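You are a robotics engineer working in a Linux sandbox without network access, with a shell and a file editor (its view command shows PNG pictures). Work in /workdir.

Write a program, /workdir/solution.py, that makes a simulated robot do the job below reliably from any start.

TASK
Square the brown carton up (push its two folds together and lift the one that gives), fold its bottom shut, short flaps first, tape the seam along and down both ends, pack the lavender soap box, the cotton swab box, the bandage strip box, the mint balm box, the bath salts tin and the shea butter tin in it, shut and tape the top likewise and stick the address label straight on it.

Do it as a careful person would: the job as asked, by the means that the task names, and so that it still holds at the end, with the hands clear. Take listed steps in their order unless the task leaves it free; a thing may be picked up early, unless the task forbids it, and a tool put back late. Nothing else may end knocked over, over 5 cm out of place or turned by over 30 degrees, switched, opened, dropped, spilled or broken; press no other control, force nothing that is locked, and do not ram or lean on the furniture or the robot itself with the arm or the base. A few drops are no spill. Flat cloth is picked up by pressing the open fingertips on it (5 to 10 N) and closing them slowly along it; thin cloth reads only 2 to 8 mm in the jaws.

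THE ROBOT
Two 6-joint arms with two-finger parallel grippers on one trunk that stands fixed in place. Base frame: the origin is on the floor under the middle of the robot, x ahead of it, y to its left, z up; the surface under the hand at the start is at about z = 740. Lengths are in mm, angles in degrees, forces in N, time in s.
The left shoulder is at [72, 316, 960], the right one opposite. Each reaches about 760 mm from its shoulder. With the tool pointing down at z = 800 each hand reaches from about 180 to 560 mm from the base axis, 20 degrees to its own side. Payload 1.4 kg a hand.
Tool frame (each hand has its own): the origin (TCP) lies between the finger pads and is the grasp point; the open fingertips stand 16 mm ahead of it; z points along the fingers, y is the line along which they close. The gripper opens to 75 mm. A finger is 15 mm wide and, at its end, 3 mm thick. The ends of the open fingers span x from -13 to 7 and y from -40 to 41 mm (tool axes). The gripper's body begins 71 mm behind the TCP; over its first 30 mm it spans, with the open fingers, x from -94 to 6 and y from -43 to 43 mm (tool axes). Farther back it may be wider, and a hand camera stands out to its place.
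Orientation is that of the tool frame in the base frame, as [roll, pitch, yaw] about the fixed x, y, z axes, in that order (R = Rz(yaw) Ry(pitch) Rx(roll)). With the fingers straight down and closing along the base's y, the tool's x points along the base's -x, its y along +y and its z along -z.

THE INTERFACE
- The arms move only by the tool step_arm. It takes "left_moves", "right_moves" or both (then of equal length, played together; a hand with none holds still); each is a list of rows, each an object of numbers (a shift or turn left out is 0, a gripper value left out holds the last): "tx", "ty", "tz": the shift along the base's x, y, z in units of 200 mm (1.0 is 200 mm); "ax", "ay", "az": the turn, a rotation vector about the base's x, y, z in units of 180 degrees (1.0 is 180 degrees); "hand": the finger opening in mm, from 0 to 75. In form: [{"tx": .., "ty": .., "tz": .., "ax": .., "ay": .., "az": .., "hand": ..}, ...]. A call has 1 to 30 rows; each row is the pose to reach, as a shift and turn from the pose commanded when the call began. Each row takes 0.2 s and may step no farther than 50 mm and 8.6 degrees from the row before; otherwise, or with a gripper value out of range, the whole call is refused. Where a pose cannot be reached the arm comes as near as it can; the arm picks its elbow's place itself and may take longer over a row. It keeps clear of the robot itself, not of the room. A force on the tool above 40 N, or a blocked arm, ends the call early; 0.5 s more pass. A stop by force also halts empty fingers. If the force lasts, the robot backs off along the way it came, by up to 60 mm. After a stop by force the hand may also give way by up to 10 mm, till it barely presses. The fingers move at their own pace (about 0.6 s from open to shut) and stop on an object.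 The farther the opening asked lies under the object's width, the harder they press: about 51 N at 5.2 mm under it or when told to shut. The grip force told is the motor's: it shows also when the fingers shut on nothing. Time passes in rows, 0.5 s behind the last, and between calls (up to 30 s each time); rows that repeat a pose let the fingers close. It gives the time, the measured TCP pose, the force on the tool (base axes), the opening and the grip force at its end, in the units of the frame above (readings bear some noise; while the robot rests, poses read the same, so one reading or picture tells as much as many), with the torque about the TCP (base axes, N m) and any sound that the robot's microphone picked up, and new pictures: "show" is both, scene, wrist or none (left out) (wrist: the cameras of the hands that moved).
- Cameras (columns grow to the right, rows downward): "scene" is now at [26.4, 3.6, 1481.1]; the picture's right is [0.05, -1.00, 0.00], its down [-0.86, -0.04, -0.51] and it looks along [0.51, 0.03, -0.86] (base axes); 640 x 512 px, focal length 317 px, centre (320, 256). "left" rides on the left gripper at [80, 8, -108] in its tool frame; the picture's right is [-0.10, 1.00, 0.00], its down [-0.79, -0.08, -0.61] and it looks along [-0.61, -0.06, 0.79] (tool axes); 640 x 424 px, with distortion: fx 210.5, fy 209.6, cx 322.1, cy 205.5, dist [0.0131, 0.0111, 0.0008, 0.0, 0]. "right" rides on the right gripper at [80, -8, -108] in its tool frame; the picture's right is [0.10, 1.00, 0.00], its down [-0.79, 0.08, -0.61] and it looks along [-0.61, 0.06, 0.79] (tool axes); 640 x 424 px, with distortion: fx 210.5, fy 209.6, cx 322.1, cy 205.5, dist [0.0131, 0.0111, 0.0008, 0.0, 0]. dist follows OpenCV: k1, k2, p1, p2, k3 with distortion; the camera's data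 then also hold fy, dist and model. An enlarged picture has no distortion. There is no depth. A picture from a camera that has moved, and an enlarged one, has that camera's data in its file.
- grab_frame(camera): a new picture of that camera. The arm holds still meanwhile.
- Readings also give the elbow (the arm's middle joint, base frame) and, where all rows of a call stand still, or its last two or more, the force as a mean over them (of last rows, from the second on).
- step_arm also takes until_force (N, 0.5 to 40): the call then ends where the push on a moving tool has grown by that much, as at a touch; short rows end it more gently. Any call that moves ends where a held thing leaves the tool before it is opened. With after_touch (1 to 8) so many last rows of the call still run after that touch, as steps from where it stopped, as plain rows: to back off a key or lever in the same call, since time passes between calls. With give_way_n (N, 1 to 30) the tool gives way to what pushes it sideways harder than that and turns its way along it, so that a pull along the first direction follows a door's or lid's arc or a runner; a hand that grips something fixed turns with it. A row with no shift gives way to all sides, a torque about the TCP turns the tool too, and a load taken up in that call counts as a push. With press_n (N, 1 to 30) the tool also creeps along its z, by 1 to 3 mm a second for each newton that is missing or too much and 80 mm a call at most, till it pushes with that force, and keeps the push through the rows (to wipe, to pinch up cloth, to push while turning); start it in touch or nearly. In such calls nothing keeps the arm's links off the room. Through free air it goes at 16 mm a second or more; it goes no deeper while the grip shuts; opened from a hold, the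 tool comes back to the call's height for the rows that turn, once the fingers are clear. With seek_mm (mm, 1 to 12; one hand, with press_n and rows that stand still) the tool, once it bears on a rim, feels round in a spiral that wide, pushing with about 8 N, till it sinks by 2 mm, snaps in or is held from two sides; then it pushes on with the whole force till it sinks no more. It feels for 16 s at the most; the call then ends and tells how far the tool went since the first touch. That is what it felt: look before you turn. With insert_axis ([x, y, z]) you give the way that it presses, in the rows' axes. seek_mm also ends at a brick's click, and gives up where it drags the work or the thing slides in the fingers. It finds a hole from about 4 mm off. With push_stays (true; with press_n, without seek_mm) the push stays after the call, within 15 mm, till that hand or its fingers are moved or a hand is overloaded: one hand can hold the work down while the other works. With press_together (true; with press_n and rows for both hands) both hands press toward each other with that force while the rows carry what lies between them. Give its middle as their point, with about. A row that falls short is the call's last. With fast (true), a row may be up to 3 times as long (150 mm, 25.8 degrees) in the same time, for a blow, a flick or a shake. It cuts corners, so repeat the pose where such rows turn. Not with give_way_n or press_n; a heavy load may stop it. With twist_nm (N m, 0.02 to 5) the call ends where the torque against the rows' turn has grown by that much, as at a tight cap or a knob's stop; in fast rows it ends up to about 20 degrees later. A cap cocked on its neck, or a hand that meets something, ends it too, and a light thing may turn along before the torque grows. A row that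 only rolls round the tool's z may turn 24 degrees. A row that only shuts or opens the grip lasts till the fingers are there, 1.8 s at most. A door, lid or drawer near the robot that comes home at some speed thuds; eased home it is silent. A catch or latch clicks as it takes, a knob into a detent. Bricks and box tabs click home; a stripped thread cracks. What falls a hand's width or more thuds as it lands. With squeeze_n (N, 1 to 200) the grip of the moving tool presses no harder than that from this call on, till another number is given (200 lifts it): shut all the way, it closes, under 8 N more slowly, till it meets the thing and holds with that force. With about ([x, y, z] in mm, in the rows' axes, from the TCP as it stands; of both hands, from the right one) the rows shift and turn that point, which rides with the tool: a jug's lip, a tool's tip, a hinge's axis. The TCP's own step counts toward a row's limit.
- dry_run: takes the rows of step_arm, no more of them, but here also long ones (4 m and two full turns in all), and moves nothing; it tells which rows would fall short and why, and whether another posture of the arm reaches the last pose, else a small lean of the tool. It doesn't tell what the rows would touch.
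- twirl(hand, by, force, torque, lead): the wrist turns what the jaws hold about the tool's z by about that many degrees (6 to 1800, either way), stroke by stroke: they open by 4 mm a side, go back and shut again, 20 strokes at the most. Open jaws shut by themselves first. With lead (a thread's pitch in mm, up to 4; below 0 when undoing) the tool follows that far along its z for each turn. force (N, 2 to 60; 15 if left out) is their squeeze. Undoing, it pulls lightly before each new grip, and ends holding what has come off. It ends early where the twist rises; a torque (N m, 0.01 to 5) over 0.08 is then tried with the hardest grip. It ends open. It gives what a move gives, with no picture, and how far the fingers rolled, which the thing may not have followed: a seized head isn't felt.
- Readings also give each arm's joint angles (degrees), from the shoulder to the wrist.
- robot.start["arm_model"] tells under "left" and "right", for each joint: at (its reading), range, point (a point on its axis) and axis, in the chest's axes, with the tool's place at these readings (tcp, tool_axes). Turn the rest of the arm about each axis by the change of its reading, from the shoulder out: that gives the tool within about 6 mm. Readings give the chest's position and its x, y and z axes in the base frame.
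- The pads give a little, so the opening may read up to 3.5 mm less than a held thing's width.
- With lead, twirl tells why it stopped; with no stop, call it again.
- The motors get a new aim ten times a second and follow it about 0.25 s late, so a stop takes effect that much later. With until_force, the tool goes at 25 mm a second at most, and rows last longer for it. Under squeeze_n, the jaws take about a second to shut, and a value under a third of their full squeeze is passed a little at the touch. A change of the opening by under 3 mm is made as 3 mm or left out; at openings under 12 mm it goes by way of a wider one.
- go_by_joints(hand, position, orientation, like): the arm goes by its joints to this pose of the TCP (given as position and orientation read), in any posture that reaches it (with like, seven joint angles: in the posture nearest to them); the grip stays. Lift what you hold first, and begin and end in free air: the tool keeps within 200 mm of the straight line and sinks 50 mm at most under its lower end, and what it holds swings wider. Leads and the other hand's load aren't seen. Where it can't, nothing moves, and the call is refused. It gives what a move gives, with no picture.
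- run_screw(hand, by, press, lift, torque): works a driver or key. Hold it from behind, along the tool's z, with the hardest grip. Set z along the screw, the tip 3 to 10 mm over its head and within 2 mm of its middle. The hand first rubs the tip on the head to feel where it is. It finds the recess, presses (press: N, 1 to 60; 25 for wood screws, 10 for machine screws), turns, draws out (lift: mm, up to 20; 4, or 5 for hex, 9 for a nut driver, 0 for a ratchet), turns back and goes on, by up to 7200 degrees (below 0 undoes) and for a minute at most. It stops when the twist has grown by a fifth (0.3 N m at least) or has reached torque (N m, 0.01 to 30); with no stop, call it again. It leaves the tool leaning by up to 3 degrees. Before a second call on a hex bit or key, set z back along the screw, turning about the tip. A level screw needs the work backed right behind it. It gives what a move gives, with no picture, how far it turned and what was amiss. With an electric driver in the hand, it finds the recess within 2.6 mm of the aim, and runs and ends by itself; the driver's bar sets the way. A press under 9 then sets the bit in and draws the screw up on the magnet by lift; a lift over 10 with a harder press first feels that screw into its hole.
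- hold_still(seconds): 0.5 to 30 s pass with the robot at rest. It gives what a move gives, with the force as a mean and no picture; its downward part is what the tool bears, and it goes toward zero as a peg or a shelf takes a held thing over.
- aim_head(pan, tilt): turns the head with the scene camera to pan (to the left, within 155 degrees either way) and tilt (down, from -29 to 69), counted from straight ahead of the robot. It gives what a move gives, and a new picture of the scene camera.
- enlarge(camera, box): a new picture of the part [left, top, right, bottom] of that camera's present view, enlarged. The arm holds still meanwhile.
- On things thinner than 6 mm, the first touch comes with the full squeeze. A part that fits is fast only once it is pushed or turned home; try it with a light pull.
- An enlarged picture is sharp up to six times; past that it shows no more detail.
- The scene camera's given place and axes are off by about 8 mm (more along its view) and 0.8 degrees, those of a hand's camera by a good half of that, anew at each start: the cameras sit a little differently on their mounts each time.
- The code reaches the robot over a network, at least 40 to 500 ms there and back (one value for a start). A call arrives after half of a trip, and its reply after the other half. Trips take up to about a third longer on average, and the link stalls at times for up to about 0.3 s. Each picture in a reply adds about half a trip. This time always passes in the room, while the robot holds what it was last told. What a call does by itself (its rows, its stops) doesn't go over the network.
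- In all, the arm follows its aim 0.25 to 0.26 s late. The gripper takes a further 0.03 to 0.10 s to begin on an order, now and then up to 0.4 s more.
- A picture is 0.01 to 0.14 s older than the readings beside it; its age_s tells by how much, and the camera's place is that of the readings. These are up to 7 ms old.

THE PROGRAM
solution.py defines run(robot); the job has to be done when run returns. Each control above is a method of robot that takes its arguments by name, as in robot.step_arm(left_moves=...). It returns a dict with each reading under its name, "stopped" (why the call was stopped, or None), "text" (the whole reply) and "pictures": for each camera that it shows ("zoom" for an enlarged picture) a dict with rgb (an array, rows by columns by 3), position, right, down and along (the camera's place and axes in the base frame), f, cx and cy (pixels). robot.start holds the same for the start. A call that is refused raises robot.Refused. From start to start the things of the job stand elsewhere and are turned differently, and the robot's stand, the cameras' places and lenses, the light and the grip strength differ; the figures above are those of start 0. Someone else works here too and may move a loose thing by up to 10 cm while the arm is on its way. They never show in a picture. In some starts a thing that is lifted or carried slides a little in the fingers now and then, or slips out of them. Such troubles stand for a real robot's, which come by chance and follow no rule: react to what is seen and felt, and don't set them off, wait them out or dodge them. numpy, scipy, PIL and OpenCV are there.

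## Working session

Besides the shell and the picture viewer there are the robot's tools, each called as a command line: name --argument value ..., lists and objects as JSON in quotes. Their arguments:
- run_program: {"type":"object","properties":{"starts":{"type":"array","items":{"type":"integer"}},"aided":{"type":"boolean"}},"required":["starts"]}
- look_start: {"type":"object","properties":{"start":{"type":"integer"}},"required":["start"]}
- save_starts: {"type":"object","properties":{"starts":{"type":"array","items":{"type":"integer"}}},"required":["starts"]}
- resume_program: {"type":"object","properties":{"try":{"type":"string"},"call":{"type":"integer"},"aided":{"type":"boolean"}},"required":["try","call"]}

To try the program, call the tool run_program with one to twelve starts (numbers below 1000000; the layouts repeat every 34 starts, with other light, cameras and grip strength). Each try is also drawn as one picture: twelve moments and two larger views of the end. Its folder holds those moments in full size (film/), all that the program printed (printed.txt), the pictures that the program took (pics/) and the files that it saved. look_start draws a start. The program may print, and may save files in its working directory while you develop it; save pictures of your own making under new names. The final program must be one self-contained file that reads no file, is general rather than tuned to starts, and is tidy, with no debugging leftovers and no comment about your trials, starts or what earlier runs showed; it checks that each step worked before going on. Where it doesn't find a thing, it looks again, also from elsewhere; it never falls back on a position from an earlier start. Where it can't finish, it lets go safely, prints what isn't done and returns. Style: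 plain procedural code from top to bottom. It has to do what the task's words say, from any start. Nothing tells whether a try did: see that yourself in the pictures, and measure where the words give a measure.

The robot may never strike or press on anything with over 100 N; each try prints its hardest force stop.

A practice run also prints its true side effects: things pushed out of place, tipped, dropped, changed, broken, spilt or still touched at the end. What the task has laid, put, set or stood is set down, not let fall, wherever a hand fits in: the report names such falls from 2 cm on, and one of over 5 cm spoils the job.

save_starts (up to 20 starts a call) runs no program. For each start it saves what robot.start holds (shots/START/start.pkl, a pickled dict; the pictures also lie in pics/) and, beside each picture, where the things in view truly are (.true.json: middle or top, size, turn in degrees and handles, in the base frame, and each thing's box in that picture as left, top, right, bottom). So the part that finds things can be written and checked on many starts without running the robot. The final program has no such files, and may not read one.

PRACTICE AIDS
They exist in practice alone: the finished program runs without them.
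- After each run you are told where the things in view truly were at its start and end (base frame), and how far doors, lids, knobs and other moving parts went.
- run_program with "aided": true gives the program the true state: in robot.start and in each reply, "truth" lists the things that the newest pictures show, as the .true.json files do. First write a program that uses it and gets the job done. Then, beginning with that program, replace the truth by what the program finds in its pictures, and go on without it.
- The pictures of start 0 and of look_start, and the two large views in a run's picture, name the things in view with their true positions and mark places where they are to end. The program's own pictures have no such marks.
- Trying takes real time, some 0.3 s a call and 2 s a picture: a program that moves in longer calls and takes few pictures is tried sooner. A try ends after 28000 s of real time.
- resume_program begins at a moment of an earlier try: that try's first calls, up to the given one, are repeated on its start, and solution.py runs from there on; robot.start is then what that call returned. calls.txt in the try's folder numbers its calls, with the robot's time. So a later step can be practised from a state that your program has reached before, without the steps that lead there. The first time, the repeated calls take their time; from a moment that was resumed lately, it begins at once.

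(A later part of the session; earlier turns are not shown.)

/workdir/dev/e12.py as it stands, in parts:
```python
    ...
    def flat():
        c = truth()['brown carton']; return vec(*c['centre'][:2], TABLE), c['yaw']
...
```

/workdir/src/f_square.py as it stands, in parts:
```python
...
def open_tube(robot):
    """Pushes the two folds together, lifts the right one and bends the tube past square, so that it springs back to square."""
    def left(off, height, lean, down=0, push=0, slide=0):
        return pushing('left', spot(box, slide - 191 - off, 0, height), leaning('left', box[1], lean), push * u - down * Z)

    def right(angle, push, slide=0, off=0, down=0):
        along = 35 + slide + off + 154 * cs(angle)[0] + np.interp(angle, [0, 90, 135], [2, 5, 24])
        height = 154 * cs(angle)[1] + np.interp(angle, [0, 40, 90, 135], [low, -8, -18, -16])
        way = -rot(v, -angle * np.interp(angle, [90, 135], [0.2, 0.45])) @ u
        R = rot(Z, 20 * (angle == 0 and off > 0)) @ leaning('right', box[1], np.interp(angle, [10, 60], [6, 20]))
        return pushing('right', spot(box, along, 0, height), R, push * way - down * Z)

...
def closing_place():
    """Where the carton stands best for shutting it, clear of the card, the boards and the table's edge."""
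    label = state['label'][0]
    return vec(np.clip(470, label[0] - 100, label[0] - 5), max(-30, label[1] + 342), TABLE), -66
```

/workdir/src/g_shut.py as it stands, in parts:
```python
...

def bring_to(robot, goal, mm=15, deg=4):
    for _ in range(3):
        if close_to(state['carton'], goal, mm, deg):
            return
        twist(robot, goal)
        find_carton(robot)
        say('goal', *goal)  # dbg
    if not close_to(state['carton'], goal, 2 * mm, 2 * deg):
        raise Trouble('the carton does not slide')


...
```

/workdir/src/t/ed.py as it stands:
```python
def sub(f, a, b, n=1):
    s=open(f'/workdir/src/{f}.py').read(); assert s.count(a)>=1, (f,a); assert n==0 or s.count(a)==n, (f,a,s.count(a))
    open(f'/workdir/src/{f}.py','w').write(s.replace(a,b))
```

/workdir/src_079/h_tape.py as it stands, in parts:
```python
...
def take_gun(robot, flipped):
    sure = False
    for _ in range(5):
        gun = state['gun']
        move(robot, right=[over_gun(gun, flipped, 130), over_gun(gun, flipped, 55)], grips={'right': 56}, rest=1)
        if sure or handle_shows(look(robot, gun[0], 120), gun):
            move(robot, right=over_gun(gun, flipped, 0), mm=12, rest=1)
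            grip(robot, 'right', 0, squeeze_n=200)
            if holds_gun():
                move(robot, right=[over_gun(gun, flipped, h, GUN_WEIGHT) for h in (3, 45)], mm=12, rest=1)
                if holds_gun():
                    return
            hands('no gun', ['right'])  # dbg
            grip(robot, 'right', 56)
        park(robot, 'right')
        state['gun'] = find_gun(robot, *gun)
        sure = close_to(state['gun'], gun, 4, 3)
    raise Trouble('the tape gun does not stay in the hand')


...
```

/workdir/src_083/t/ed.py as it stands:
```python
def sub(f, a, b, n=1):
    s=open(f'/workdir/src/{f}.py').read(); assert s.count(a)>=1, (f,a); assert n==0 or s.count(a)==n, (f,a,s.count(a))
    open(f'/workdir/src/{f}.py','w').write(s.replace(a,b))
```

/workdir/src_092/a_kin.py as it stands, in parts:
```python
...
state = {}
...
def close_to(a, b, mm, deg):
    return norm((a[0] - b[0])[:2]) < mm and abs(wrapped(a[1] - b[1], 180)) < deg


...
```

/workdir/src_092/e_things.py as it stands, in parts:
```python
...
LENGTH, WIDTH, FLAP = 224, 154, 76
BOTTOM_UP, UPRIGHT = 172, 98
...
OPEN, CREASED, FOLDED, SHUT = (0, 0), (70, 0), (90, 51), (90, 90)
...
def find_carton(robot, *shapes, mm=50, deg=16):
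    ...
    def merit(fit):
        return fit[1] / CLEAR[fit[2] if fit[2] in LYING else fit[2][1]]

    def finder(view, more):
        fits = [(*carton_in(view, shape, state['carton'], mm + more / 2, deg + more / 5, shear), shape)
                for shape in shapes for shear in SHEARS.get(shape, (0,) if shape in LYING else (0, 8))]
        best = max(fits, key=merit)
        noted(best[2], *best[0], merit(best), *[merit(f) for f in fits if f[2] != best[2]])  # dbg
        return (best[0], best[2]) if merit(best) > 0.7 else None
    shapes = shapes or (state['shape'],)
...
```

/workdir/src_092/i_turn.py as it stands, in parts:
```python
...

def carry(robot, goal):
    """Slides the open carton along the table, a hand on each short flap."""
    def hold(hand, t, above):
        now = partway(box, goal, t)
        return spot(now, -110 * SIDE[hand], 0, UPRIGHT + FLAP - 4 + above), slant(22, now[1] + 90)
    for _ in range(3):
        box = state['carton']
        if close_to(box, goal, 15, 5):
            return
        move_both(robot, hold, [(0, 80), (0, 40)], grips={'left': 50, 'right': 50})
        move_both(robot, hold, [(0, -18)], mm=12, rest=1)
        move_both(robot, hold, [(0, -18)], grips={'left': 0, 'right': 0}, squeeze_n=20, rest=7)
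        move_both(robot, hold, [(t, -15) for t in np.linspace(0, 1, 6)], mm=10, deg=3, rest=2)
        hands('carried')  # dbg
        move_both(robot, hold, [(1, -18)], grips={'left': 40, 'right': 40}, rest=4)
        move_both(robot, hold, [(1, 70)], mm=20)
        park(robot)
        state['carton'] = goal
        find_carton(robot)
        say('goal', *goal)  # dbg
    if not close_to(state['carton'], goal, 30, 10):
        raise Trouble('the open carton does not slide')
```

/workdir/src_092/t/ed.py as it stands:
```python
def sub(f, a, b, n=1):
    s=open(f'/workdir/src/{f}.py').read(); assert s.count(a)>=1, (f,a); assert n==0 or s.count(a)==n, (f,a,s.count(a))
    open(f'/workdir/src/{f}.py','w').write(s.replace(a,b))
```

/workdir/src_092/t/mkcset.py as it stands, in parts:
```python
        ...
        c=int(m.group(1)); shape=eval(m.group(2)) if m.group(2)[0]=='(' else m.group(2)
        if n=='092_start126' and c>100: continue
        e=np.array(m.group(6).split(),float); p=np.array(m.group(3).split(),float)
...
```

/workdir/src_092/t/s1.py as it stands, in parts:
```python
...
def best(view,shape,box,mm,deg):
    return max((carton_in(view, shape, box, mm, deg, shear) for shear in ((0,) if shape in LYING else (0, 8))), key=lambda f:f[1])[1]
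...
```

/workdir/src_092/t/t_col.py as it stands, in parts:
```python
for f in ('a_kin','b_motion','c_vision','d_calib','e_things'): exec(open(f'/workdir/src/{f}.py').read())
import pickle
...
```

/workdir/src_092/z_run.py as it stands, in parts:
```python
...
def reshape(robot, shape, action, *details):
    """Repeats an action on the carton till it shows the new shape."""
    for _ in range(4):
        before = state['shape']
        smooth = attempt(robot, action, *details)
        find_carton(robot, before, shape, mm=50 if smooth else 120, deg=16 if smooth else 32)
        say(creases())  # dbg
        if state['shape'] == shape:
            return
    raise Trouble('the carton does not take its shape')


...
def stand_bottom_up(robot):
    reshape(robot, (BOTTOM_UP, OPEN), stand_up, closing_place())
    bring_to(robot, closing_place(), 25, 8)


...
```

```bash
cd /workdir/src
sed -i "s/if n=='092_start126' and c>100: continue/if n in ('092_start126','093_start126') and c>100: continue/" t/mkcset.py; python3 t/mkcset.py 2>&1 | cut -c1-200; cat h_tape.py
```

```text
(98, (90, 90)) 73 med [-2.3 -1.   0. ] sd [2.9 2.2 0.6] score min/5%/med 0.72 0.8 0.89
(172, (90, 51)) 34 med [ 3.4 -0.7  0.2] sd [0.9 1.3 0.4] score min/5%/med 1.01 1.06 1.12
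(98, (90, 51)) 28 med [-0.3 -1.4 -0. ] sd [1.  1.6 0.4] score min/5%/med 0.91 0.93 0.985
flat 70 med [2.4 0.4 0.2] sd [1.4 1.3 0.5] score min/5%/med 0.93 0.95 1.04
(172, (0, 0)) 18 med [ 4.  -4.  -0.6] sd [3.5 1.5 1.4] score min/5%/med 0.91 1.02 1.125
     092_start126 97 [18.8 -8.9 -5.8] [0.91, 0.59]
(98, (70, 0)) 14 med [-1.  -4.   1.4] sd [1.1 1.3 0.7] score min/5%/med 0.89 0.9 0.95
tube 29 med [-0.7  3.7  0.2] sd [0.6 3.5 0.3] score min/5%/med 0.96 1.01 1.1
(98, (0, 0)) 186 med [-1.8 -0.5  0.4] sd [1.2 2.  0.5] score min/5%/med 0.92 0.95 1.01
one end shut 17 med [-1.  -1.   0.2] sd [0.8 0.9 0.4] score min/5%/med 0.91 0.95 1.01
(172, (90, 90)) 34 med [ 2.6 -1.2  0. ] sd [1.6 1.7 0.4] score min/5%/med 0.97 0.98 1.03
(172, (70, 0)) 17 med [ 3.1 -2.   0.5] sd [1.1 0.9 0.3] score min/5%/med 0.93 0.93 1.02
# ---------------------------------------------------------------- taping

# In the gun's axes: x from the handle to the head, z upward as it lies.
ROLLER, GUN_MIDDLE, GUN_WEIGHT = vec(235, -34, 0), vec(108, 16, 0), 4.2
HUB = np.array([edge for radius in (36, 52) for edge in circle(radius, 28, 77, -27)[3:9]])[..., [0, 2, 1]]


def gun_hold(origin, G, flipped, weight=GUN_WEIGHT, force=np.zeros(3)):
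    """The command for the right hand on the gun's handle, under the gun's weight and a force on its roller.
    Flipped: with the hand's camera toward the gun's head, which is how it can tape."""
    target = origin + G @ vec(52 if flipped else 25, 0, -4), G @ tool_axes(-Z, X if flipped else -X)
    return braced('right', target, [(origin + G @ GUN_MIDDLE, -weight * Z), (origin + G @ ROLLER, force)])


def over_gun(gun, flipped, height, weight=0):
    return gun_hold(gun[0] + height * Z, rot(Z, gun[1]), flipped, weight)


def holds_gun():
    return 'flipped' in state and 16 < gap('right') < 28


def hub_place(robot):
    """Where the right hand's camera sees the tape roll, in the plane of the finger pads."""
    view = hand_view(robot, 'right', (np.zeros(3), rot(X, 90)))
    fit = max((fit_edges(view, HUB + side * Z, vec(0, -12), 0, vec(24, 32), 0) for side in (-4, 0, 4)), key=lambda fit: fit[2])
    say('  hub', fit[0][:2], fit[2])  # dbg
    return fit[0]


def check_gun(robot):
    if not holds_gun() or state['flipped'] and norm(hub_place(robot) - state['hub']) > 14:
        raise Mishap('the tape gun has slid in the fingers')


def take_gun(robot, flipped):
    gun = state['gun']
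    move(robot, right=[over_gun(gun, flipped, 130), over_gun(gun, flipped, 55)], grips={'right': 56}, rest=1)
    if not handle_shows(look(robot, gun[0], 120), gun):
        doubt(gun, 'the tape gun')
    move(robot, right=over_gun(gun, flipped, 0), mm=12, rest=1)
    grip(robot, 'right', 0, squeeze_n=200)
    state['flipped'] = flipped
    if not holds_gun():
        raise Mishap('the fingers have missed the handle')
    state.setdefault('gun home', gun)
    if flipped:
        state['hub'] = hub_place(robot)
    move(robot, right=[over_gun(gun, flipped, height, GUN_WEIGHT) for height in (3, 45)], mm=12, rest=1)
    check_gun(robot)


def lay_gun(robot):
    """Brings the gun over its place and lowers it in steps till the board bears it, for it may hang low in the fingers."""
    gun, flipped = state['gun'], state['flipped']
    if pose('right')[0][2] > gun[0][2] + 60:
        move(robot, right=over_gun(gun, flipped, 190 if flipped else 110, GUN_WEIGHT), mm=22, deg=5.5)
    for height in range(46, 3, -7):
        move(robot, right=over_gun(gun, flipped, height, GUN_WEIGHT), mm=16, rest=1)
        say('   lay', height, pose('right')[0][2] - gun[0][2] + 4 - height)  # dbg
        if pose('right')[0][2] > gun[0][2] + height + 4:
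            break
    else:
        move(robot, right=over_gun(gun, flipped, 0), mm=8, rest=2)
    del state['flipped']
    grip(robot, 'right', 56)
    move(robot, right=over_gun(gun, flipped, 80), mm=20)
    park(robot, 'right')


def turning_place():
    """Where the gun can lie crosswise on its board, so that the hand can take it the other way round."""
    label, yaw = state['label']
    return level(label + rot(Z, yaw) @ vec(-142, 143, 0), GUN_LEVEL), yaw - 90


def shift_gun(robot, place, mm, deg):
    """Looks for the gun and lays it on a place, unless it lies that near to it."""
    for _ in range(3):
        state['gun'] = find_gun(robot, *state['gun'])
        if close_to(state['gun'], place, mm, deg):
            return
        take_gun(robot, False)
        move(robot, right=over_gun(state['gun'], False, 110, GUN_WEIGHT), mm=15)
        state['gun'] = place
        lay_gun(robot)
    raise Trouble('the tape gun does not stay where it is laid')


def hold_flaps(robot, top):
    """The left hand's open fingertips press both long flaps shut, near their left end."""
    place, R = spot(top, -74), slant(30, top[1])
    move(robot, left=[tip_pose(place + h * Z, R) for h in (130, 60)], grips={'left': 58})
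    move(robot, left=[pushing('left', place + h * Z, R, -f * Z) for h, f in ((35, 0), (20, 6), (5, 12))], mm=7)
    felt = bear_down(robot, 'left', place, R, 16)
    hands('holding', ['left']); see('holding')  # dbg
    if felt[2] > place[2] + 12:
        raise Mishap('the flaps do not close')


def tape_seam(robot):
    """Rolls the tape up the right end, along the seam and down the left end, and tips the gun onto its blade.
    The roller feels for each face; the left hand holds the carton all the while."""
    top = lid_of(2)
    u, v = frame(top[1])
    axes, trim = np.column_stack([u, v, Z]), np.zeros(3)

    def roller():
        p, R = pose('right')
        return (p + R @ tool_axes(-Z, X).T @ (ROLLER - vec(52, 0, -4)) - top[0]) @ axes

    def command(along, above, lean, force_u=0, force_z=0):
        G = rot(v, -lean) @ np.column_stack([-Z, u, -v])
        return gun_hold(top[0] + axes @ (vec(along, 0, above) + trim) - G @ ROLLER, G, True, force=force_u * u + force_z * Z)

    def roll(*way, free=(0, 1, 0), mm=8):
        move(robot, right=[command(*w) for w in way], mm=mm, deg=3, rest=1)
        trim[:] = np.clip(trim + 0.7 * vec(*free) * (vec(way[-1][0], 0, way[-1][1]) - roller()), -15, 15)
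        say('   roller', way[-1], roller(), trim)  # dbg
        return roller()

    def up_right_end():
        state['heard'] = ''
        roll((150, -56, 0), mm=15, free=(1, 1, 1))
        roll((140, -56, 0), free=(1, 1, 1))
        wall = roll((122, -56, 0, 4))[0]
        wall = roll((wall, -56, 0, 7))[0]
        if abs(wall - 120) > 16:
            raise Mishap('the roller has missed the end of the carton')
        roll((wall, -15, 0, 7, -2))
        if 'rip' not in state['heard']:
            raise Mishap('the tape has not caught')
        for above in range(-6, 35, 5):
            along, _, face = roll((wall - 3, above, 0, 2.5, -2))
            if along < wall - 9:
                break
        along, _, face = roll((along, face - 3, 0, 2, 8))
        face = roll((along - 6, face, 0, 2, 9))[2]
        if abs(face - 9) > 16:
            raise Mishap('the roller has missed the top of the carton')
        return wall, face

    def along_seam(wall, face):
        roll((wall - 70, face, 0, 2, 9), free=(1, 1, 0))
        roll((wall - 114, face, 5, 2, 9), free=(1, 1, 0))
        move(robot, left=[up(pose('left'), h) for h in (0, 25)], mm=12)
        move(robot, left=[tip_pose(spot(top, -90, 60, 35), slant(45, -65)), tip_pose(aside + 12 * Z, R)], grips={'left': 0}, mm=20)
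        move(robot, left=tip_pose(aside - 2 * Z, R), mm=6)
        aside[:] = bear_down(robot, 'left', aside, R, 20)
        hands('aside'); see('aside', top[0], 180)  # dbg
        face = roll((-30, face, 20, 2, 9), (-60, face, 40, 2, 9), free=(1, 1, 0))[2]
        return wall / 2 - 186, roll((-85, face, 54, 2, 9), free=(1, 1, 0))[2]

    def down_left_end(end, face):
        roll((end + 26, face, 54, 2, 8), free=(1, 1, 0))
        for along in end + vec(20, 15, 10, 5, 0):
            if roll((along, face, 54, 1, 6))[2] < face - 8:
                break
        roll((end, face - 14, 54, 0, 2), (end - 2, face - 24, 54, 0, 1), free=(0, 1, 1))
        move(robot, left=pushing('left', aside, R, -20 * Z - 4 * u), mm=6)
        end = roll((end, face - 24, 54, -4, 1), free=(0, 1, 1))[0]
        roll((end, face - 24, 54, -7, 1))
        roll((end, face - 40, 54, -7, 2), (end, face - 70, 52, -7, 2))
        state['heard'] = ''
        for lean in (44, 37, 30, 23):
            roll((end, face - 70, lean, -5, 0))
            if 'snap' in state['heard']:
                break
    aside, R = spot(top, -40, 63), slant(55, -82)
    move(robot, right=over_gun(state['gun'], True, 190, GUN_WEIGHT), mm=15, rest=2)
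    hold_flaps(robot, top)
    move(robot, right=[command(180, 90, 0), command(180, 20, 0)], mm=20, deg=5, rest=1)
    try:
        check_gun(robot)
        down_left_end(*along_seam(*up_right_end()))
    finally:
        along, _, above = roller()
        clear, lean = np.clip(along + 50 * np.sign(along) * (above < 0), -180, 180), 35 * (along < -40)
        move(robot, right=command(clear, above + 10, lean), mm=8)
        move(robot, right=[command(clear, 50, lean), command(max(clear, -60), 70, 5)], mm=20, deg=5)
        move(robot, left=[up(pose('left'), h) for h in (0, 25)], mm=10)
        move(robot, left=[(pose('left')[0] + 90 * Z + 80 * Y, pose('left')[1]), PARK['left']])


def tape_once(robot):
    bring_to(robot, taping_place())
    shift_gun(robot, turning_place(), 30, 20)
    take_gun(robot, True)
    tape_seam(robot)
    lay_gun(robot)
```

```bash
cd /workdir/src; python3 - <<'E'
exec(open('/workdir/src/t/ed.py').read())
sub('f_square', "np.interp(angle, [10, 60], [6, 20])", "np.interp(angle, [15, 60], [-5, 20])")
sub('f_square', '''so that it springs back to square."""''', '''so that it springs back to square.
    The right finger leans in at first: bearing on the fold's lower edge, it would lock the carton flat."""''')
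sub('e_things', "        return (best[0], best[2]) if merit(best) > 0.7 else None", "        return (best[0], best[2]) if merit(best) > (0.66 if best[2] == (UPRIGHT, SHUT) else 0.8) else None")
sub('i_turn', "def carry(robot, goal):", "def carry(robot, goal, mm=15, deg=5):")
sub('i_turn', "UPRIGHT + FLAP - 4 + above", "state['shape'][0] + FLAP - 4 + above")
sub('i_turn', "close_to(box, goal, 15, 5)", "close_to(box, goal, mm, deg)")
sub('i_turn', "close_to(state['carton'], goal, 30, 10)", "close_to(state['carton'], goal, 2 * mm, 2 * deg)")
sub('z_run', "    bring_to(robot, closing_place(), 25, 8)", "    carry(robot, closing_place(), 25, 8)")
sub('g_shut', "def bring_to(robot, goal, mm=15, deg=4):", "def bring_to(robot, goal):")
sub('g_shut', "close_to(state['carton'], goal, mm, deg)", "close_to(state['carton'], goal, 15, 4)")
sub('g_shut', "close_to(state['carton'], goal, 2 * mm, 2 * deg)", "close_to(state['carton'], goal, 30, 8)")
sub('z_run', "    for _ in range(4):\n        before", "    for _ in range(5):\n        before")
E
grep -n "bring_to\|carry(" *.py; cat j_pack.py k_label.py d_calib.py
```

```text
g_shut.py:111:def bring_to(robot, goal):
h_tape.py:186:    bring_to(robot, taping_place())
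i_turn.py:16:    bring_to(robot, between_hands(closing_place()[0][0]))
i_turn.py:38:def carry(robot, goal, mm=15, deg=5):
j_pack.py:227:        carry(robot, closing_place())
j_pack.py:246:        carry(robot, place)
k_label.py:73:    bring_to(robot, (closing_place()[0], -122), 25, 4)
z_run.py:64:    carry(robot, closing_place(), 25, 8)
z_run.py:87:    carry(robot, packing_place())
z_run.py:119:       ('turning it upright', turn_upright), ('packing', pack), ('bringing it back', lambda robot: carry(robot, closing_place())),
# ---------------------------------------------------------------- packing

FLOOR, RIM = TABLE + 8, TABLE + UPRIGHT + FLAP
# Each slot: toward which end it lies (0: in the middle), and whether in the far row. They are filled in this order.
SLOTS = {'box': [(1, True), (-1, True), (1, False), (-1, False)], 'tin': [(0, True), (0, False)]}


def hand_points(target, opening):
    """Points on the outline of the fingers, the gripper's body and its camera."""
    fingers = [(x, s * (opening / 2 + thick), z) for z, back, thick in ((16, -5, 3), (1, -18, 6), (-14, -32, 8), (-40, -62, 17), (-55, -94, 25))
               for x in np.linspace(back, 6, 4) for s in (-1, 1)]
    body = [(x, y, z) for x in (-94, -44, 6) for y in (-43, 0, 43) for z in (-71, -101)]
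    camera = [(x, y, z) for x in (68, 92) for y in (-19, 19) for z in (-97, -119)]
    motor = [(x, y, z) for x, y in ((-73, 0), (-13, 0), (-43, 30), (-43, -30)) for z in (-130, -166, -196)]
    return target[0] + np.array(fingers + body + camera + motor) @ target[1].T


def outside(points, box):
    """How far some points stay from a box or a round thing, which is a place, a yaw and a size."""
    off = np.abs((points - spot(box, height=box[2][2] / 2)) @ rot(Z, box[1]))
    if is_round(box[2]):
        off[..., 0] = np.hypot(off[..., 0], off[..., 1])
    return (off - vec(*box[2]) / 2).max(-1).min()


def clearance(points, name):
    """How far some points stay from the table, the board, the open carton and all items still to pack but the named one."""
    boxes = [state['board'], (*state['carton'], (LENGTH, WIDTH, RIM - TABLE))] + [box for other, box in state['items'].items() if other != name]
    return min(points[:, 2].min() - TABLE, *[outside(points, box) for box in boxes])


def outline(box):
    return patch(spot(box, height=20), box[1], *box[2][:2], 5).reshape(-1, 3)


def hold_height(box):
    return max(box[2][2] - 12, 25)


def opening_for(box):
    return min(box[2][1] + 22, 75)


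def room_for(name, target):
    """How far the left hand stays from its joints' limits, and its open fingers from all else, as it comes down on an item."""
    room, opening = min(margin('left', up(target, h)) for h in (0, 60)), opening_for(state['items'][name])
    return room, min(clearance(hand_points(up(target, h), opening), name) for h in (0, 20, 40, 60)) if room > 2 else 0


def plan_grasp(name, box, leans, back, spare=0):
    """The left hand's best pose on an item, back mm short of its middle, and its lean: across a box, or from any side on a tin.
    None if all are out of reach."""
    best = -np.inf, None
    for yaw, lean, tilt in product(range(0, 360, 20) if is_round(box[2]) else (box[1], box[1] + 180), leans, (0, -6, 6, -12, 12)):
        place = spot((box[0], yaw), -back, 0, hold_height(box) + abs(tilt) / 3 + max(0, lean - 50) / 1.5)
        target = place, rot(frame(yaw)[0], tilt) @ slant(lean, yaw)
        room, free = room_for(name, target)
        merit = min(room, 12) / 2 + min(free, 8) - abs(tilt) - abs(lean - leans[0]) / 2
        if room > 2 + spare and free > 2.5 + spare and merit > best[0]:
            best = merit, (target, lean)
    return best[1]


def packing_grasp(name, box, spare=0):
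    """A grasp with which the hand also fits into the carton."""
    return plan_grasp(name, box, *(((0, -7, 7, 14), 0) if name.endswith('tin') else ((35, 28, 42, 50), 10)), spare)


def holds_item():
    return 'taken from' in state and abs(gap('left') - state['items'][state['item']][2][1]) < 9


def carry_item(robot, way, **options):
    lead(robot, 8, left=way, rest=1, **options)
    if not holds_item():
        raise Mishap(f'the {state["item"]} is not in the fingers')


def take_item(robot, name, target, height):
    """Grips an item, after a last look whether it is still there, and lifts it to a height."""
    box, state['item'] = state['items'][name], name
    move(robot, left=[(level(target[0], RIM + 70), target[1]), up(target, 60)], grips={'left': opening_for(box)}, rest=1)
    seen, score = item_fit(look(robot, spot(box, height=20), 110), name, box, 16, 12)
    noted(name, *seen[:2], score)  # dbg
    if score < 0.42 or not close_to(seen, box, 5, 7):
        doubt(box, 'the ' + name)
    lead(robot, left=target, mm=12, rest=1)
    grip(robot, 'left', 0, squeeze_n=12)
    hands('gripped', ['left'])  # dbg
    state['taken from'] = target
    carry_item(robot, up(target, 60), mm=12)
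    dropping(robot, 0)  # dbg
    carry_item(robot, (level(target[0], height), target[1]), mm=25)


def lower_item(robot, way, feeling):
    """Takes an item down a way. Feeling: something may lie beneath, so the last part goes in steps till the item is borne."""
    last = [between(a, b, t) for a, b in zip(way[-4:], way[-3:]) for t in (0.25, 0.5, 0.75, 1)] if feeling else []
    try:
        carry_item(robot, way[:-3] if feeling else way, mm=10, deg=4)
        for target in last:
            move(robot, left=target, mm=10, deg=4, rest=1)
            hands('  step', ['left'])  # dbg
            if pose('left')[0][2] > target[0][2] + 6:
                break
    except Mishap:
        if not holds_item() or pose('left')[0][2] > way[-1][0][2] + 40:
            raise


def set_down(robot, way, feeling=False):
    """Carries an item to the start of a way and down it, lets go and comes back up."""
    dropping(robot, 1, way)  # dbg
    carry_item(robot, way[0], mm=25, deg=6)
    try:
        dropping(robot, 2, way)  # dbg
        lower_item(robot, way, feeling)
        hands('down', ['left']); see('down', pose('left')[0], half=180)  # dbg
        del state['taken from']
        grip(robot, 'left', gap('left') + 10)
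    finally:
        start = up(pose('left'), 22)
        move(robot, left=[start] + [target for target in way[::-1] if target[0][2] > start[0][2]], mm=14, deg=5)
    park(robot, 'left')


def way_in(item, slot, lean):
    """The left hand's poses from above the open carton down to a slot, its heel and its camera passing the rim one by one."""
    (end, far), (length, width, _) = slot, item[2]
    box, low = state['carton'], FLOOR + hold_height(item) + 6
    yaw = box[1] + (180 if end < 0 else 0)

    def at(along, across, z, tilt):
        R = rot(frame(box[1])[0], tilt) @ slant(np.clip(lean, 35, 40) if end else np.clip(lean, -3, 3), yaw)
        return level(spot(box, (end or 1) * along, across), max(z, low)), R
    across, tilt = (70 - max(width, 40) / 2, 20) if far else (-18, 2)
    if end:
        last = 95 - max(length, 70) / 2
        inner = 46 if (0, far) in state['slots']['tin'] else last
        way = [(38, 0, RIM + 60, 0), (38, 0, RIM + 18, 0), (57, 0, RIM - 14, 0), (57, 0, RIM - 40, 0), (inner, 0.15 * across, RIM - 75, 0.2 * tilt),
               (inner, 0.85 * across, low + 38, 0.8 * tilt), (max(inner, 50), across, low + 14, tilt), (last, across, low + tilt / 5, tilt)]
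    else:
        way = [(-6, 0, RIM + 65, 0), (-6, 0, RIM - 60, 0), (2, 0.25 * across, RIM - 84, 0.3 * tilt),
               (2, 0.9 * across, low + 42, 0.9 * tilt), (-3, across, low + 20, tilt), (-4, across, low + tilt / 5, tilt)]
    return [at(*w) for w in way]


def count_packed(name):
    del state['items'][name], state['slots'][name[-3:]][0]


def put_in(robot, name):
    """Packs an item. False if the hand cannot take it in a way that also fits into the carton."""
    grasp = packing_grasp(name, state['items'][name])
    if grasp is None:
        return False
    say('packing', name, grasp[1], bearing(-grasp[0][1][:, 0]))  # dbg
    way = way_in(state['items'][name], state['slots'][name[-3:]][0], grasp[1])
    take_item(robot, name, grasp[0], way[0][0][2])
    set_down(robot, way, state['jumbled'])
    count_packed(name)
    return True


def lift_near(robot, name):
    """Lifts an item to a free place where it can be taken for packing. False if there is no such way."""
    box = state['items'][name]
    grasp = plan_grasp(name, box, (0, 15, 30, 42, 50, 56), 6 if name.endswith('tin') else box[2][0] / 3.6)
    for turn, place in product((0, 30, -30, 60, -60, 90, -90), state['places']) if grasp else ():
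        goal = place, box[1] + turn, box[2]
        there = place + rot(Z, turn) @ (grasp[0][0] - box[0]), rot(Z, turn) @ grasp[0][1]
        if clearance(outline(goal), name) > 10 and min(room_for(name, there)) > 4 and packing_grasp(name, goal, 3):
            say('lifting', name, grasp[1], place, turn)  # dbg
            take_item(robot, name, grasp[0], there[0][2] + 80)
            set_down(robot, [up(there, h) for h in (80, 30, 2)])
            state['items'][name] = goal
            return True
    return False


def draw_near(robot, name):
    """The fingertips reach over an item's far edge, or else onto its top, and draw it to a free place where it can be taken.
    False if there is no such way."""
    box = start, yaw, (length, width, height) = state['items'][name]
    outward = bearing(start - arm_base('left', AS_READ)[0])
    for place in sorted(state['places'], key=lambda place: norm(place - start)) if start[2] == BOARD else ():
        way = np.linspace(start, place, 6)
        if (norm(place - start) < 25 or clearance(np.vstack([outline((p, *box[1:])) for p in way[1:]]), name) < 5
                or not packing_grasp(name, (place, *box[1:]), 3)):
            continue
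        along = unit(place - start)
        edge = length / 2 if is_round(box[2]) else 0.5 / np.max(np.abs(along @ rot(Z, yaw))[:2] / vec(length, width))
        for reach, lean, roll in product((edge + 3, 0), (30, 38, 45, 50, 56, 62), (0, 60, -60, 90, -90)):
            R, opening, path = slant(lean, outward) @ rot(Z, roll), 0 if roll else 26, way + height * Z - reach * along
            poses = [tip_pose(p, R) for p in (path[0] + 30 * Z, *path)]
            if all(margin('left', p) > 2.5 and clearance(hand_points(p, opening), name) > 5 for p in poses):
                say('drawing', name, lean, roll, place)  # dbg
                state['item'] = name
                move(robot, left=[up(poses[0], 150), poses[0]], grips={'left': opening})
                move(robot, left=[poses[1], pushing('left', path[0], R, -4 * Z)], mm=7, rest=1)
                hands('on', ['left']); see('on', start, 130)  # dbg
                move(robot, left=[pushing('left', p, R, 3 * along - 3 * Z) for p in path], mm=8, rest=1)
                hands('drawn', ['left']); see('drawn', start, 130)  # dbg
                move(robot, left=[up(pose('left'), h) for h in (0, 50)], mm=12)
                park(robot, 'left')
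                return True
    return False


def lies_inside(robot, name):
    """Whether the left hand's camera sees a spot of an item's colour on the floor of the carton."""
    box, R = state['carton'], slant(-8, state['carton'][1])
    move(robot, left=(level(spot(box, -65), RIM + 150) - R @ vec(80, 8, -108), R), grips={'left': 75}, rest=2)
    view = hand_view(robot, 'left')
    share = colour_share(view, patch(level(box[0], FLOOR + 30), box[1], 200, 130), *ITEMS[name][1:])
    park(robot, 'left')
    shares = [colour_share(view, patch(level(box[0], FLOOR + 30), box[1], 200, 130), *ITEMS[n][1:]) for n in ITEMS]  # dbg
    say('  inside', name, 100 * np.array([cv2.GaussianBlur(s, (0, 0), 5).max() - np.median(s) for s in shares]).round(2), 100 * np.median(shares, (1, 2)))  # dbg
    return cv2.GaussianBlur(share, (0, 0), 5).max() - np.median(share) > 0.2


def find_again(robot, name):
    """Looks for the item that was handled last: where it should be, then with the carton out of the way, and in the carton."""
    place, middle = state['items'][name][0], (state['items'][name][0] + state['carton'][0]) / 2
    box = item_in(look(robot, level(place, BOARD + 30), 170), name, place, 130, True)
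    if box is None or box[2] != ITEMS[name][0]:
        carry(robot, closing_place())
        box = item_in(look(robot, level(middle, BOARD + 30), 260), name, middle, 220, True)
    if box is None and not lies_inside(robot, name):
        box = find_item(robot, name, middle, 220, True)
    if box is None or outside(box[0], (*state['carton'], (LENGTH, WIDTH, FLAP))) < 0:
        count_packed(name)
        state['jumbled'] = True
    elif outside(box[0], state['board']) > 0:
        view = look(robot, box[0], 110)
        state['items'][name] = item_fit(view, name, (sighted(view, project(view, box[0]), TABLE), *box[1:]), 6, 5)[0]
    else:
        state['items'][name] = box


def pack_next(robot):
    """Packs an item or brings one into reach; the boxes go first, as far as they can.
    The carton makes way for an item that lies off the board or too close to it."""
    strays = [name for name, box in state['items'].items() if box[0][2] < BOARD]
    for place, ways in ((packing_place(), (put_in, lift_near, draw_near)), (closing_place(), (lift_near, draw_near)))[bool(strays):]:
        carry(robot, place)
        for kind, way in product(SLOTS, ways):
            if any(way(robot, name) for name in strays or list(state['items']) if name.endswith(kind)):
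                return
    raise Trouble('the hand does not reach the ' + ', the '.join(strays or state['items']))


# ---------------------------------------------------------------- labelling

def label_hold(label, lean, along=0, above=0, back=0):
    """The right hand's pose with the near end of a label between its fingers, which close from above and below.
    Lean: by how much they point down, and by how much they tilt to the side."""
    u, v = frame(label[1])
    R = rot(v, lean[0]) @ rot(u, lean[1]) @ slant(90, label[1] + 9) @ rot(Z, -90)
    return spot(label, along - 55, -4, above) - back * R[:, 2], R


def least_lean(label, least, *ways):
    leans = [(pitch, tilt) for tilt in (0, 3, 6, 9, 12) for pitch in range(least, 41, 2)]
    return next((lean for lean in leans if all(margin('right', label_hold(label, lean, *way)) > 1.6 for way in ways)), (36, 6))


def white_share(view, points):
    _, saturation, brightness = hsv(colours(view, points))
    return np.mean((saturation < 0.25) & (brightness > 0.55))


def take_label(robot):
    """Pinches the end of the label that stands out from the feeder, and peels it off."""
    for _ in range(3):
        label = state['label'] = find_label(robot, state['label'][0], 30)
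        lean = least_lean(label, 8, (0, 0), (-30, 0), (0, 20))
        along, above = 37 * (vec(1, 0) + vec(-1, 1) * cs(lean[0]))
        low = min(above, 21 * cs(lean[0])[0] + 16 * cs(lean[0])[1] - 12)
        move(robot, right=[label_hold(label, (40, 0), -40, 130), label_hold(label, lean, -36, low)], grips={'right': 42}, rest=1)
        if white_share(look(robot, label[0], 120), patch(spot(label, 25), label[1], 56, 68)) > 0.6:
            lead(robot, 8, right=label_hold(label, lean, 0, low), mm=10, rest=2)
            see('at label', label[0], 110)  # dbg
            lead(robot, 8, right=label_hold(label, lean, along, above), mm=5, rest=5, grips={'right': 0}, squeeze_n=40)
            hands('label', ['right']); say(lean); see('pinched', label[0], 110)  # dbg
            move(robot, right=[label_hold(label, lean, 0, above + h) for h in (20, 50, 110)], mm=8)
            move(robot, right=label_hold((label[0] + 170 * Y, label[1] - 20), (25, 0), 0, 140), mm=25, rest=1)
            if white_share(look(robot, label[0], 120), patch(spot(label, 20, -10), label[1], 50, 40)) < 0.3:
                return
        else:
            move(robot, right=label_hold(label, (40, 0), -40, 130))
        park(robot, 'right')
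    raise Trouble('the label does not come off its feeder')


def label_on_top(robot, guess, length):
    """Place and yaw of the label on the carton, from so much of its length as lies flat; None if it does not show."""
    a, b = LABEL[0] / 2, LABEL[1] / 2
    edges = ring((a - length, -b, guess[0][2]), (a, -b, guess[0][2]), (a, b, guess[0][2]), (a - length, b, guess[0][2]))
    view = look(robot, guess[0], 130)
    place, yaw, score = fit_edges(view, edges[:4 if length == LABEL[0] else 3], *guess, 25, 20)
    found = level(place, guess[0][2]), yaw
    white = white_share(view, patch(spot(found, 20), yaw, 60, 60))
    noted('address label', place, yaw - 90, score, white)  # dbg
    return found if score > 0.55 and white > 0.6 else None


def label_place(robot):
    """The middle of the near long flap, and the bearing from there to the carton's left end."""
    box = find_carton(robot, mm=30, deg=10)
    return spot(box, 0, -31, UPRIGHT + 2), box[1] + 180


def stick_label(robot):
    """Lays the label down from its far end, holds it while the right hand lets go, and then dabs it on all over."""
    def finger(along, across, above, force=0):
        return pushing('left', spot(goal, along, across, above), slant(28, -50), -force * Z)

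    def dab(along, across):
        move(robot, left=[finger(along, across, 14), finger(along, across, 0), finger(along, across, 0, 9)], mm=8, rest=3)

    def lift():
        move(robot, left=[up(pose('left'), h) for h in (0, 14)], mm=8)
    find_carton(robot, (UPRIGHT, SHUT))
    bring_to(robot, (closing_place()[0], -122), 25, 4)
    take_label(robot)
    goal = held = label_place(robot)
    lean = least_lean(goal, 18, (0, 10), (0, 14, 50), (14, 70))
    lowering = [(14, 75), (12, 45), (4, 25), (0, 4 + lean[0] / 3)]
    for last in (False, False, True):
        move(robot, right=[label_hold(held, lean, 14, 130), label_hold(held, lean, *lowering[0])], mm=25, deg=6, rest=1)
        lead(robot, 8, right=[label_hold(held, lean, *way) for way in lowering], mm=8, rest=2)
        seen = label_on_top(robot, goal, 76)
        if seen is None:
            raise Trouble('the label is no longer in the fingers')
        if last or close_to(seen, goal, 9, 3):
            break
        move(robot, right=[label_hold(held, lean, *way) for way in lowering[::-1] + [(30, 100)]], mm=8)
        move(robot, right=label_hold((held[0] - 150 * Y, held[1] - 20), lean, 30, 130), mm=25)
        goal = label_place(robot)
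        turn = goal[1] - seen[1]
        held = goal[0] + rot(Z, turn) @ (held[0] - seen[0]), held[1] + turn
    goal = seen
    move(robot, left=[finger(40, 0, above) for above in (130, 30)], grips={'left': 0})
    dab(40, 0)
    lift()
    dab(10, 0)
    hands('held'); see('held', goal[0], 130)  # dbg
    grip(robot, 'right', 8)
    move(robot, right=[label_hold(held, lean, 0, 10, 18), label_hold(held, lean, 0, 14, 50)], mm=5)
    see('let go', goal[0], 130)  # dbg
    move(robot, right=label_hold(held, lean, 0, 70, 60))
    park(robot, 'right')
    for along, across in ((-10, 0), (-38, 0), *[(along, across) for along in (-42, 0, 42) for across in (-22, 22)]):
        lift()
        dab(along, across)
    lift()
    park(robot, 'left')
    goal = label_place(robot)
    seen = label_on_top(robot, goal, LABEL[0])
    say('label', DBG['truth'].get('address label'), creases())  # dbg
    if seen is None or not close_to(seen, goal, 25, 7):
        raise Trouble('the label does not lie straight')


# ---------------------------------------------------------------- calibration

TABLE_DEPTH, TABLE_WIDTH = 860.0, 1196.0
FINGER = np.array([(x, y, z) for z, xs, ys in ((16, (-4.5, 6), (0, 3.3)), (-14, (-32, 5.3), (0, 8))) for x in xs for y in ys])
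# The left hand's poses in front of the head camera (place, lean, bearing, roll); the right hand's mirror them.
SHOWS = ((470, 440, 930, 85, -30, 45), (300, 200, 1080, 85, -30, 45), (220, 200, 930, 65, -60, 45),
         (380, 0, 930, 85, -60, 45), (380, -100, 930, 85, -90, 45), (220, -100, 1080, 85, -120, 0),
         (300, -100, 930, 65, -120, 0), (220, 0, 930, 65, -120, 0), (220, 100, 930, 65, -90, 0),
         (220, 100, 1080, 65, -90, 0), (470, 440, 1000, 65, -30, -90), (380, 440, 1000, 45, -30, -90))
# What to expect of the head camera's error and of each arm's, and by how much they may differ from that.
USUAL = np.r_[np.zeros(6), [0, 0.7, 0, 0, 0, 0, 1.5, 0, -3, 0, -1.2, 0, 0.72] * 2]
SPREAD = np.r_[10, 6, 14, 0.6, 0.6, 0.6, [0.6, 0.5, 0.5, 3, 2, 3, 2.5, 1.5, 1, 0.2, 0.3, 0.1, 0.15] * 2]


def table_edges(left, near, far):
    """Each edge of the table: the way across it, the way along it, where it lies, and its two ends."""
    right = left - TABLE_WIDTH
    return (Y, X, left, near, far), (Y, X, right, near, far), (X, Y, near, right, left), (X, Y, far, right, left)


def find_table_edges(view, table, reach):
    """Pixels on the table's edges, each with the number of its edge."""
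    seen = []
    for i, (across, along, offset, first, last) in enumerate(table_edges(*table)):
        piece = [(TABLE * Z - 60 * along, TABLE * Z + 60 * along)]
        for s in np.linspace(first + 80, last - 80, 7):
            place, _, score = fit_edges(view, piece, offset * across + s * along, 0, reach * across[:2], 0)
            if score > 0.5:
                seen.append((i, project(view, level(place, TABLE))))
    return seen


def finger_marks(target, opening):
    p, R = target
    return np.array([p + R @ vec(-2, s * (opening / 2 + 2), 6) for s in (-1, 1)])


def find_fingers(view, target, opening, reach):
    """The pixels of the two finger marks, found by the fingers' outlines, and how clearly these show."""
    outlines = []
    for s in (-1, 1):
        points = target[0] + (FINGER + opening / 2 * Y) * vec(1, s, 1) @ target[1].T
        pixels = project(view, points)
        hull = cv2.convexHull(pixels.astype('f4'), returnPoints=False).ravel()
        outlines.append(np.array([(points[i], points[j]) for i, j in ring(*hull)
                                  if min(i, j) < 4 and norm(pixels[i] - pixels[j]) > 2.5 * px_per_mm(view, points[0])]))
    centre, seen, scores = level(target[0], 0), [], []
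    place, turn, _ = fit_edges(view, np.vstack(outlines) - centre, centre, 0, reach, 6)
    for outline, mark in zip(outlines, finger_marks(target, opening)):
        foot = level(mark, 0)
        found, _, score = fit_edges(view, outline - foot, place + rot(Z, turn) @ (foot - centre), turn, 4, 3)
        seen.append(project(view, level(found, mark[2])))
        scores.append(score)
    return np.array(seen), min(scores)


def fit_errors(wide, shows):
    """Finds the errors of the head camera and of both arms from the table's edges and the pictures of the fingers.
    They are taken over, and the answer is True, if enough pictures of each hand agree with them."""
    def arm(x, hand):
        return x[6:19] if hand == 'left' else x[19:32]

    def misfit(x):
        rows = []
        for hand, q, opening, picture, seen in fingers:
            view, target = corrected(picture, x[:6]), chain(hand, q, arm(x, hand))[4:]
            a, b = (project(view, finger_marks(target, opening)) - seen) / px_per_mm(view, target[0])
            rows += [*(a + b) / 1.5, *(a - b) / 0.55]
        view, edges = corrected(wide, x[:6]), table_edges(*x[32:])
        rows += [(sighted(view, pixel, TABLE) @ edges[i][0] - edges[i][2]) / (1.0 if i < 2 else 3.0) for i, pixel in table]
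        return np.r_[rows, (x[:32] - USUAL) / SPREAD]
    middle = fit_edges(wide, rectangle(TABLE_DEPTH, TABLE_WIDTH, TABLE), vec(720, 0), 0, 150, 0)[0]
    x = np.r_[USUAL, middle[1] + TABLE_WIDTH / 2, middle[0] - TABLE_DEPTH / 2, middle[0] + TABLE_DEPTH / 2]
    for reach, pitches in ((24, (-4, 0, 4)), (12, (0,)), (4, (0,))):
        table, fingers = find_table_edges(corrected(wide, x[:6]), x[32:], 1.5 * reach + 8), []
        for hand, q, opening, picture in shows:
            targets = [chain(hand, q, arm(x, hand) + pitch * np.eye(13)[3])[4:] for pitch in pitches]
            seen, score = max((find_fingers(corrected(picture, x[:6]), target, opening, reach) for target in targets), key=lambda fit: fit[1])
            fingers += [(hand, q, opening, picture, seen)] * (score > 0.62)
        for loss in ('soft_l1', 'cauchy'):
            x = least_squares(misfit, x, loss=loss, f_scale=2, x_scale=np.r_[SPREAD, 5, 5, 5], max_nfev=25).x
    agree = np.abs(misfit(x)[:4 * len(fingers)]).reshape(-1, 4).max(1) < 4
    say('errors', x[:6], x[6:19], x[19:32], x[32:], len(table), [sum(ok for ok, f in zip(agree, fingers) if f[0] == hand) for hand in SIDE], len(fingers))  # dbg
    if min(sum(ok for ok, f in zip(agree, fingers) if f[0] == hand) for hand in SIDE) < 7:
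        return False
    state.update(camera_error=x[:6], errors={hand: arm(x, hand) for hand in SIDE})
    return True


def calibrate(robot):
    """The motors' readings and the head camera's given place are both off: the camera watches the open fingers to put that right."""
    park(robot)
    wide, shows = look_wide(robot), []
    for lift in (0, 25):
        for hand, s in SIDE.items():
            for x, y, z, lean, yaw, roll in SHOWS:
                target = tip_pose(vec(x, s * y, z + lift), slant(lean, s * yaw) @ rot(Z, s * roll))
                move(robot, **{hand: target}, mm=45, deg=8, rest=2, grips={hand: 75})
                shows.append((hand, motor_angles(hand), gap(hand), look(robot, pose(hand)[0], 110)))
            park(robot, hand)
        if DBG.get('shows'): pickle.dump((wide, shows), open('shows.pkl', 'wb'))  # dbg
        if fit_errors(wide, shows):
            return
    raise Trouble('the head camera does not make out the fingers')
```

```bash
cd /workdir/src; python3 - <<'E'
exec(open('/workdir/src/t/ed.py').read())
sub('g_shut', "def bring_to(robot, goal):", "def bring_to(robot, goal, mm=15):")
sub('g_shut', "close_to(state['carton'], goal, 15, 4)", "close_to(state['carton'], goal, mm, 4)")
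sub('g_shut', "close_to(state['carton'], goal, 30, 8)", "close_to(state['carton'], goal, 2 * mm, 8)")
sub('k_label', "-122), 25, 4)", "-122), 25)")
E
python3 mk.py quiet
```

```text
(no output)
```

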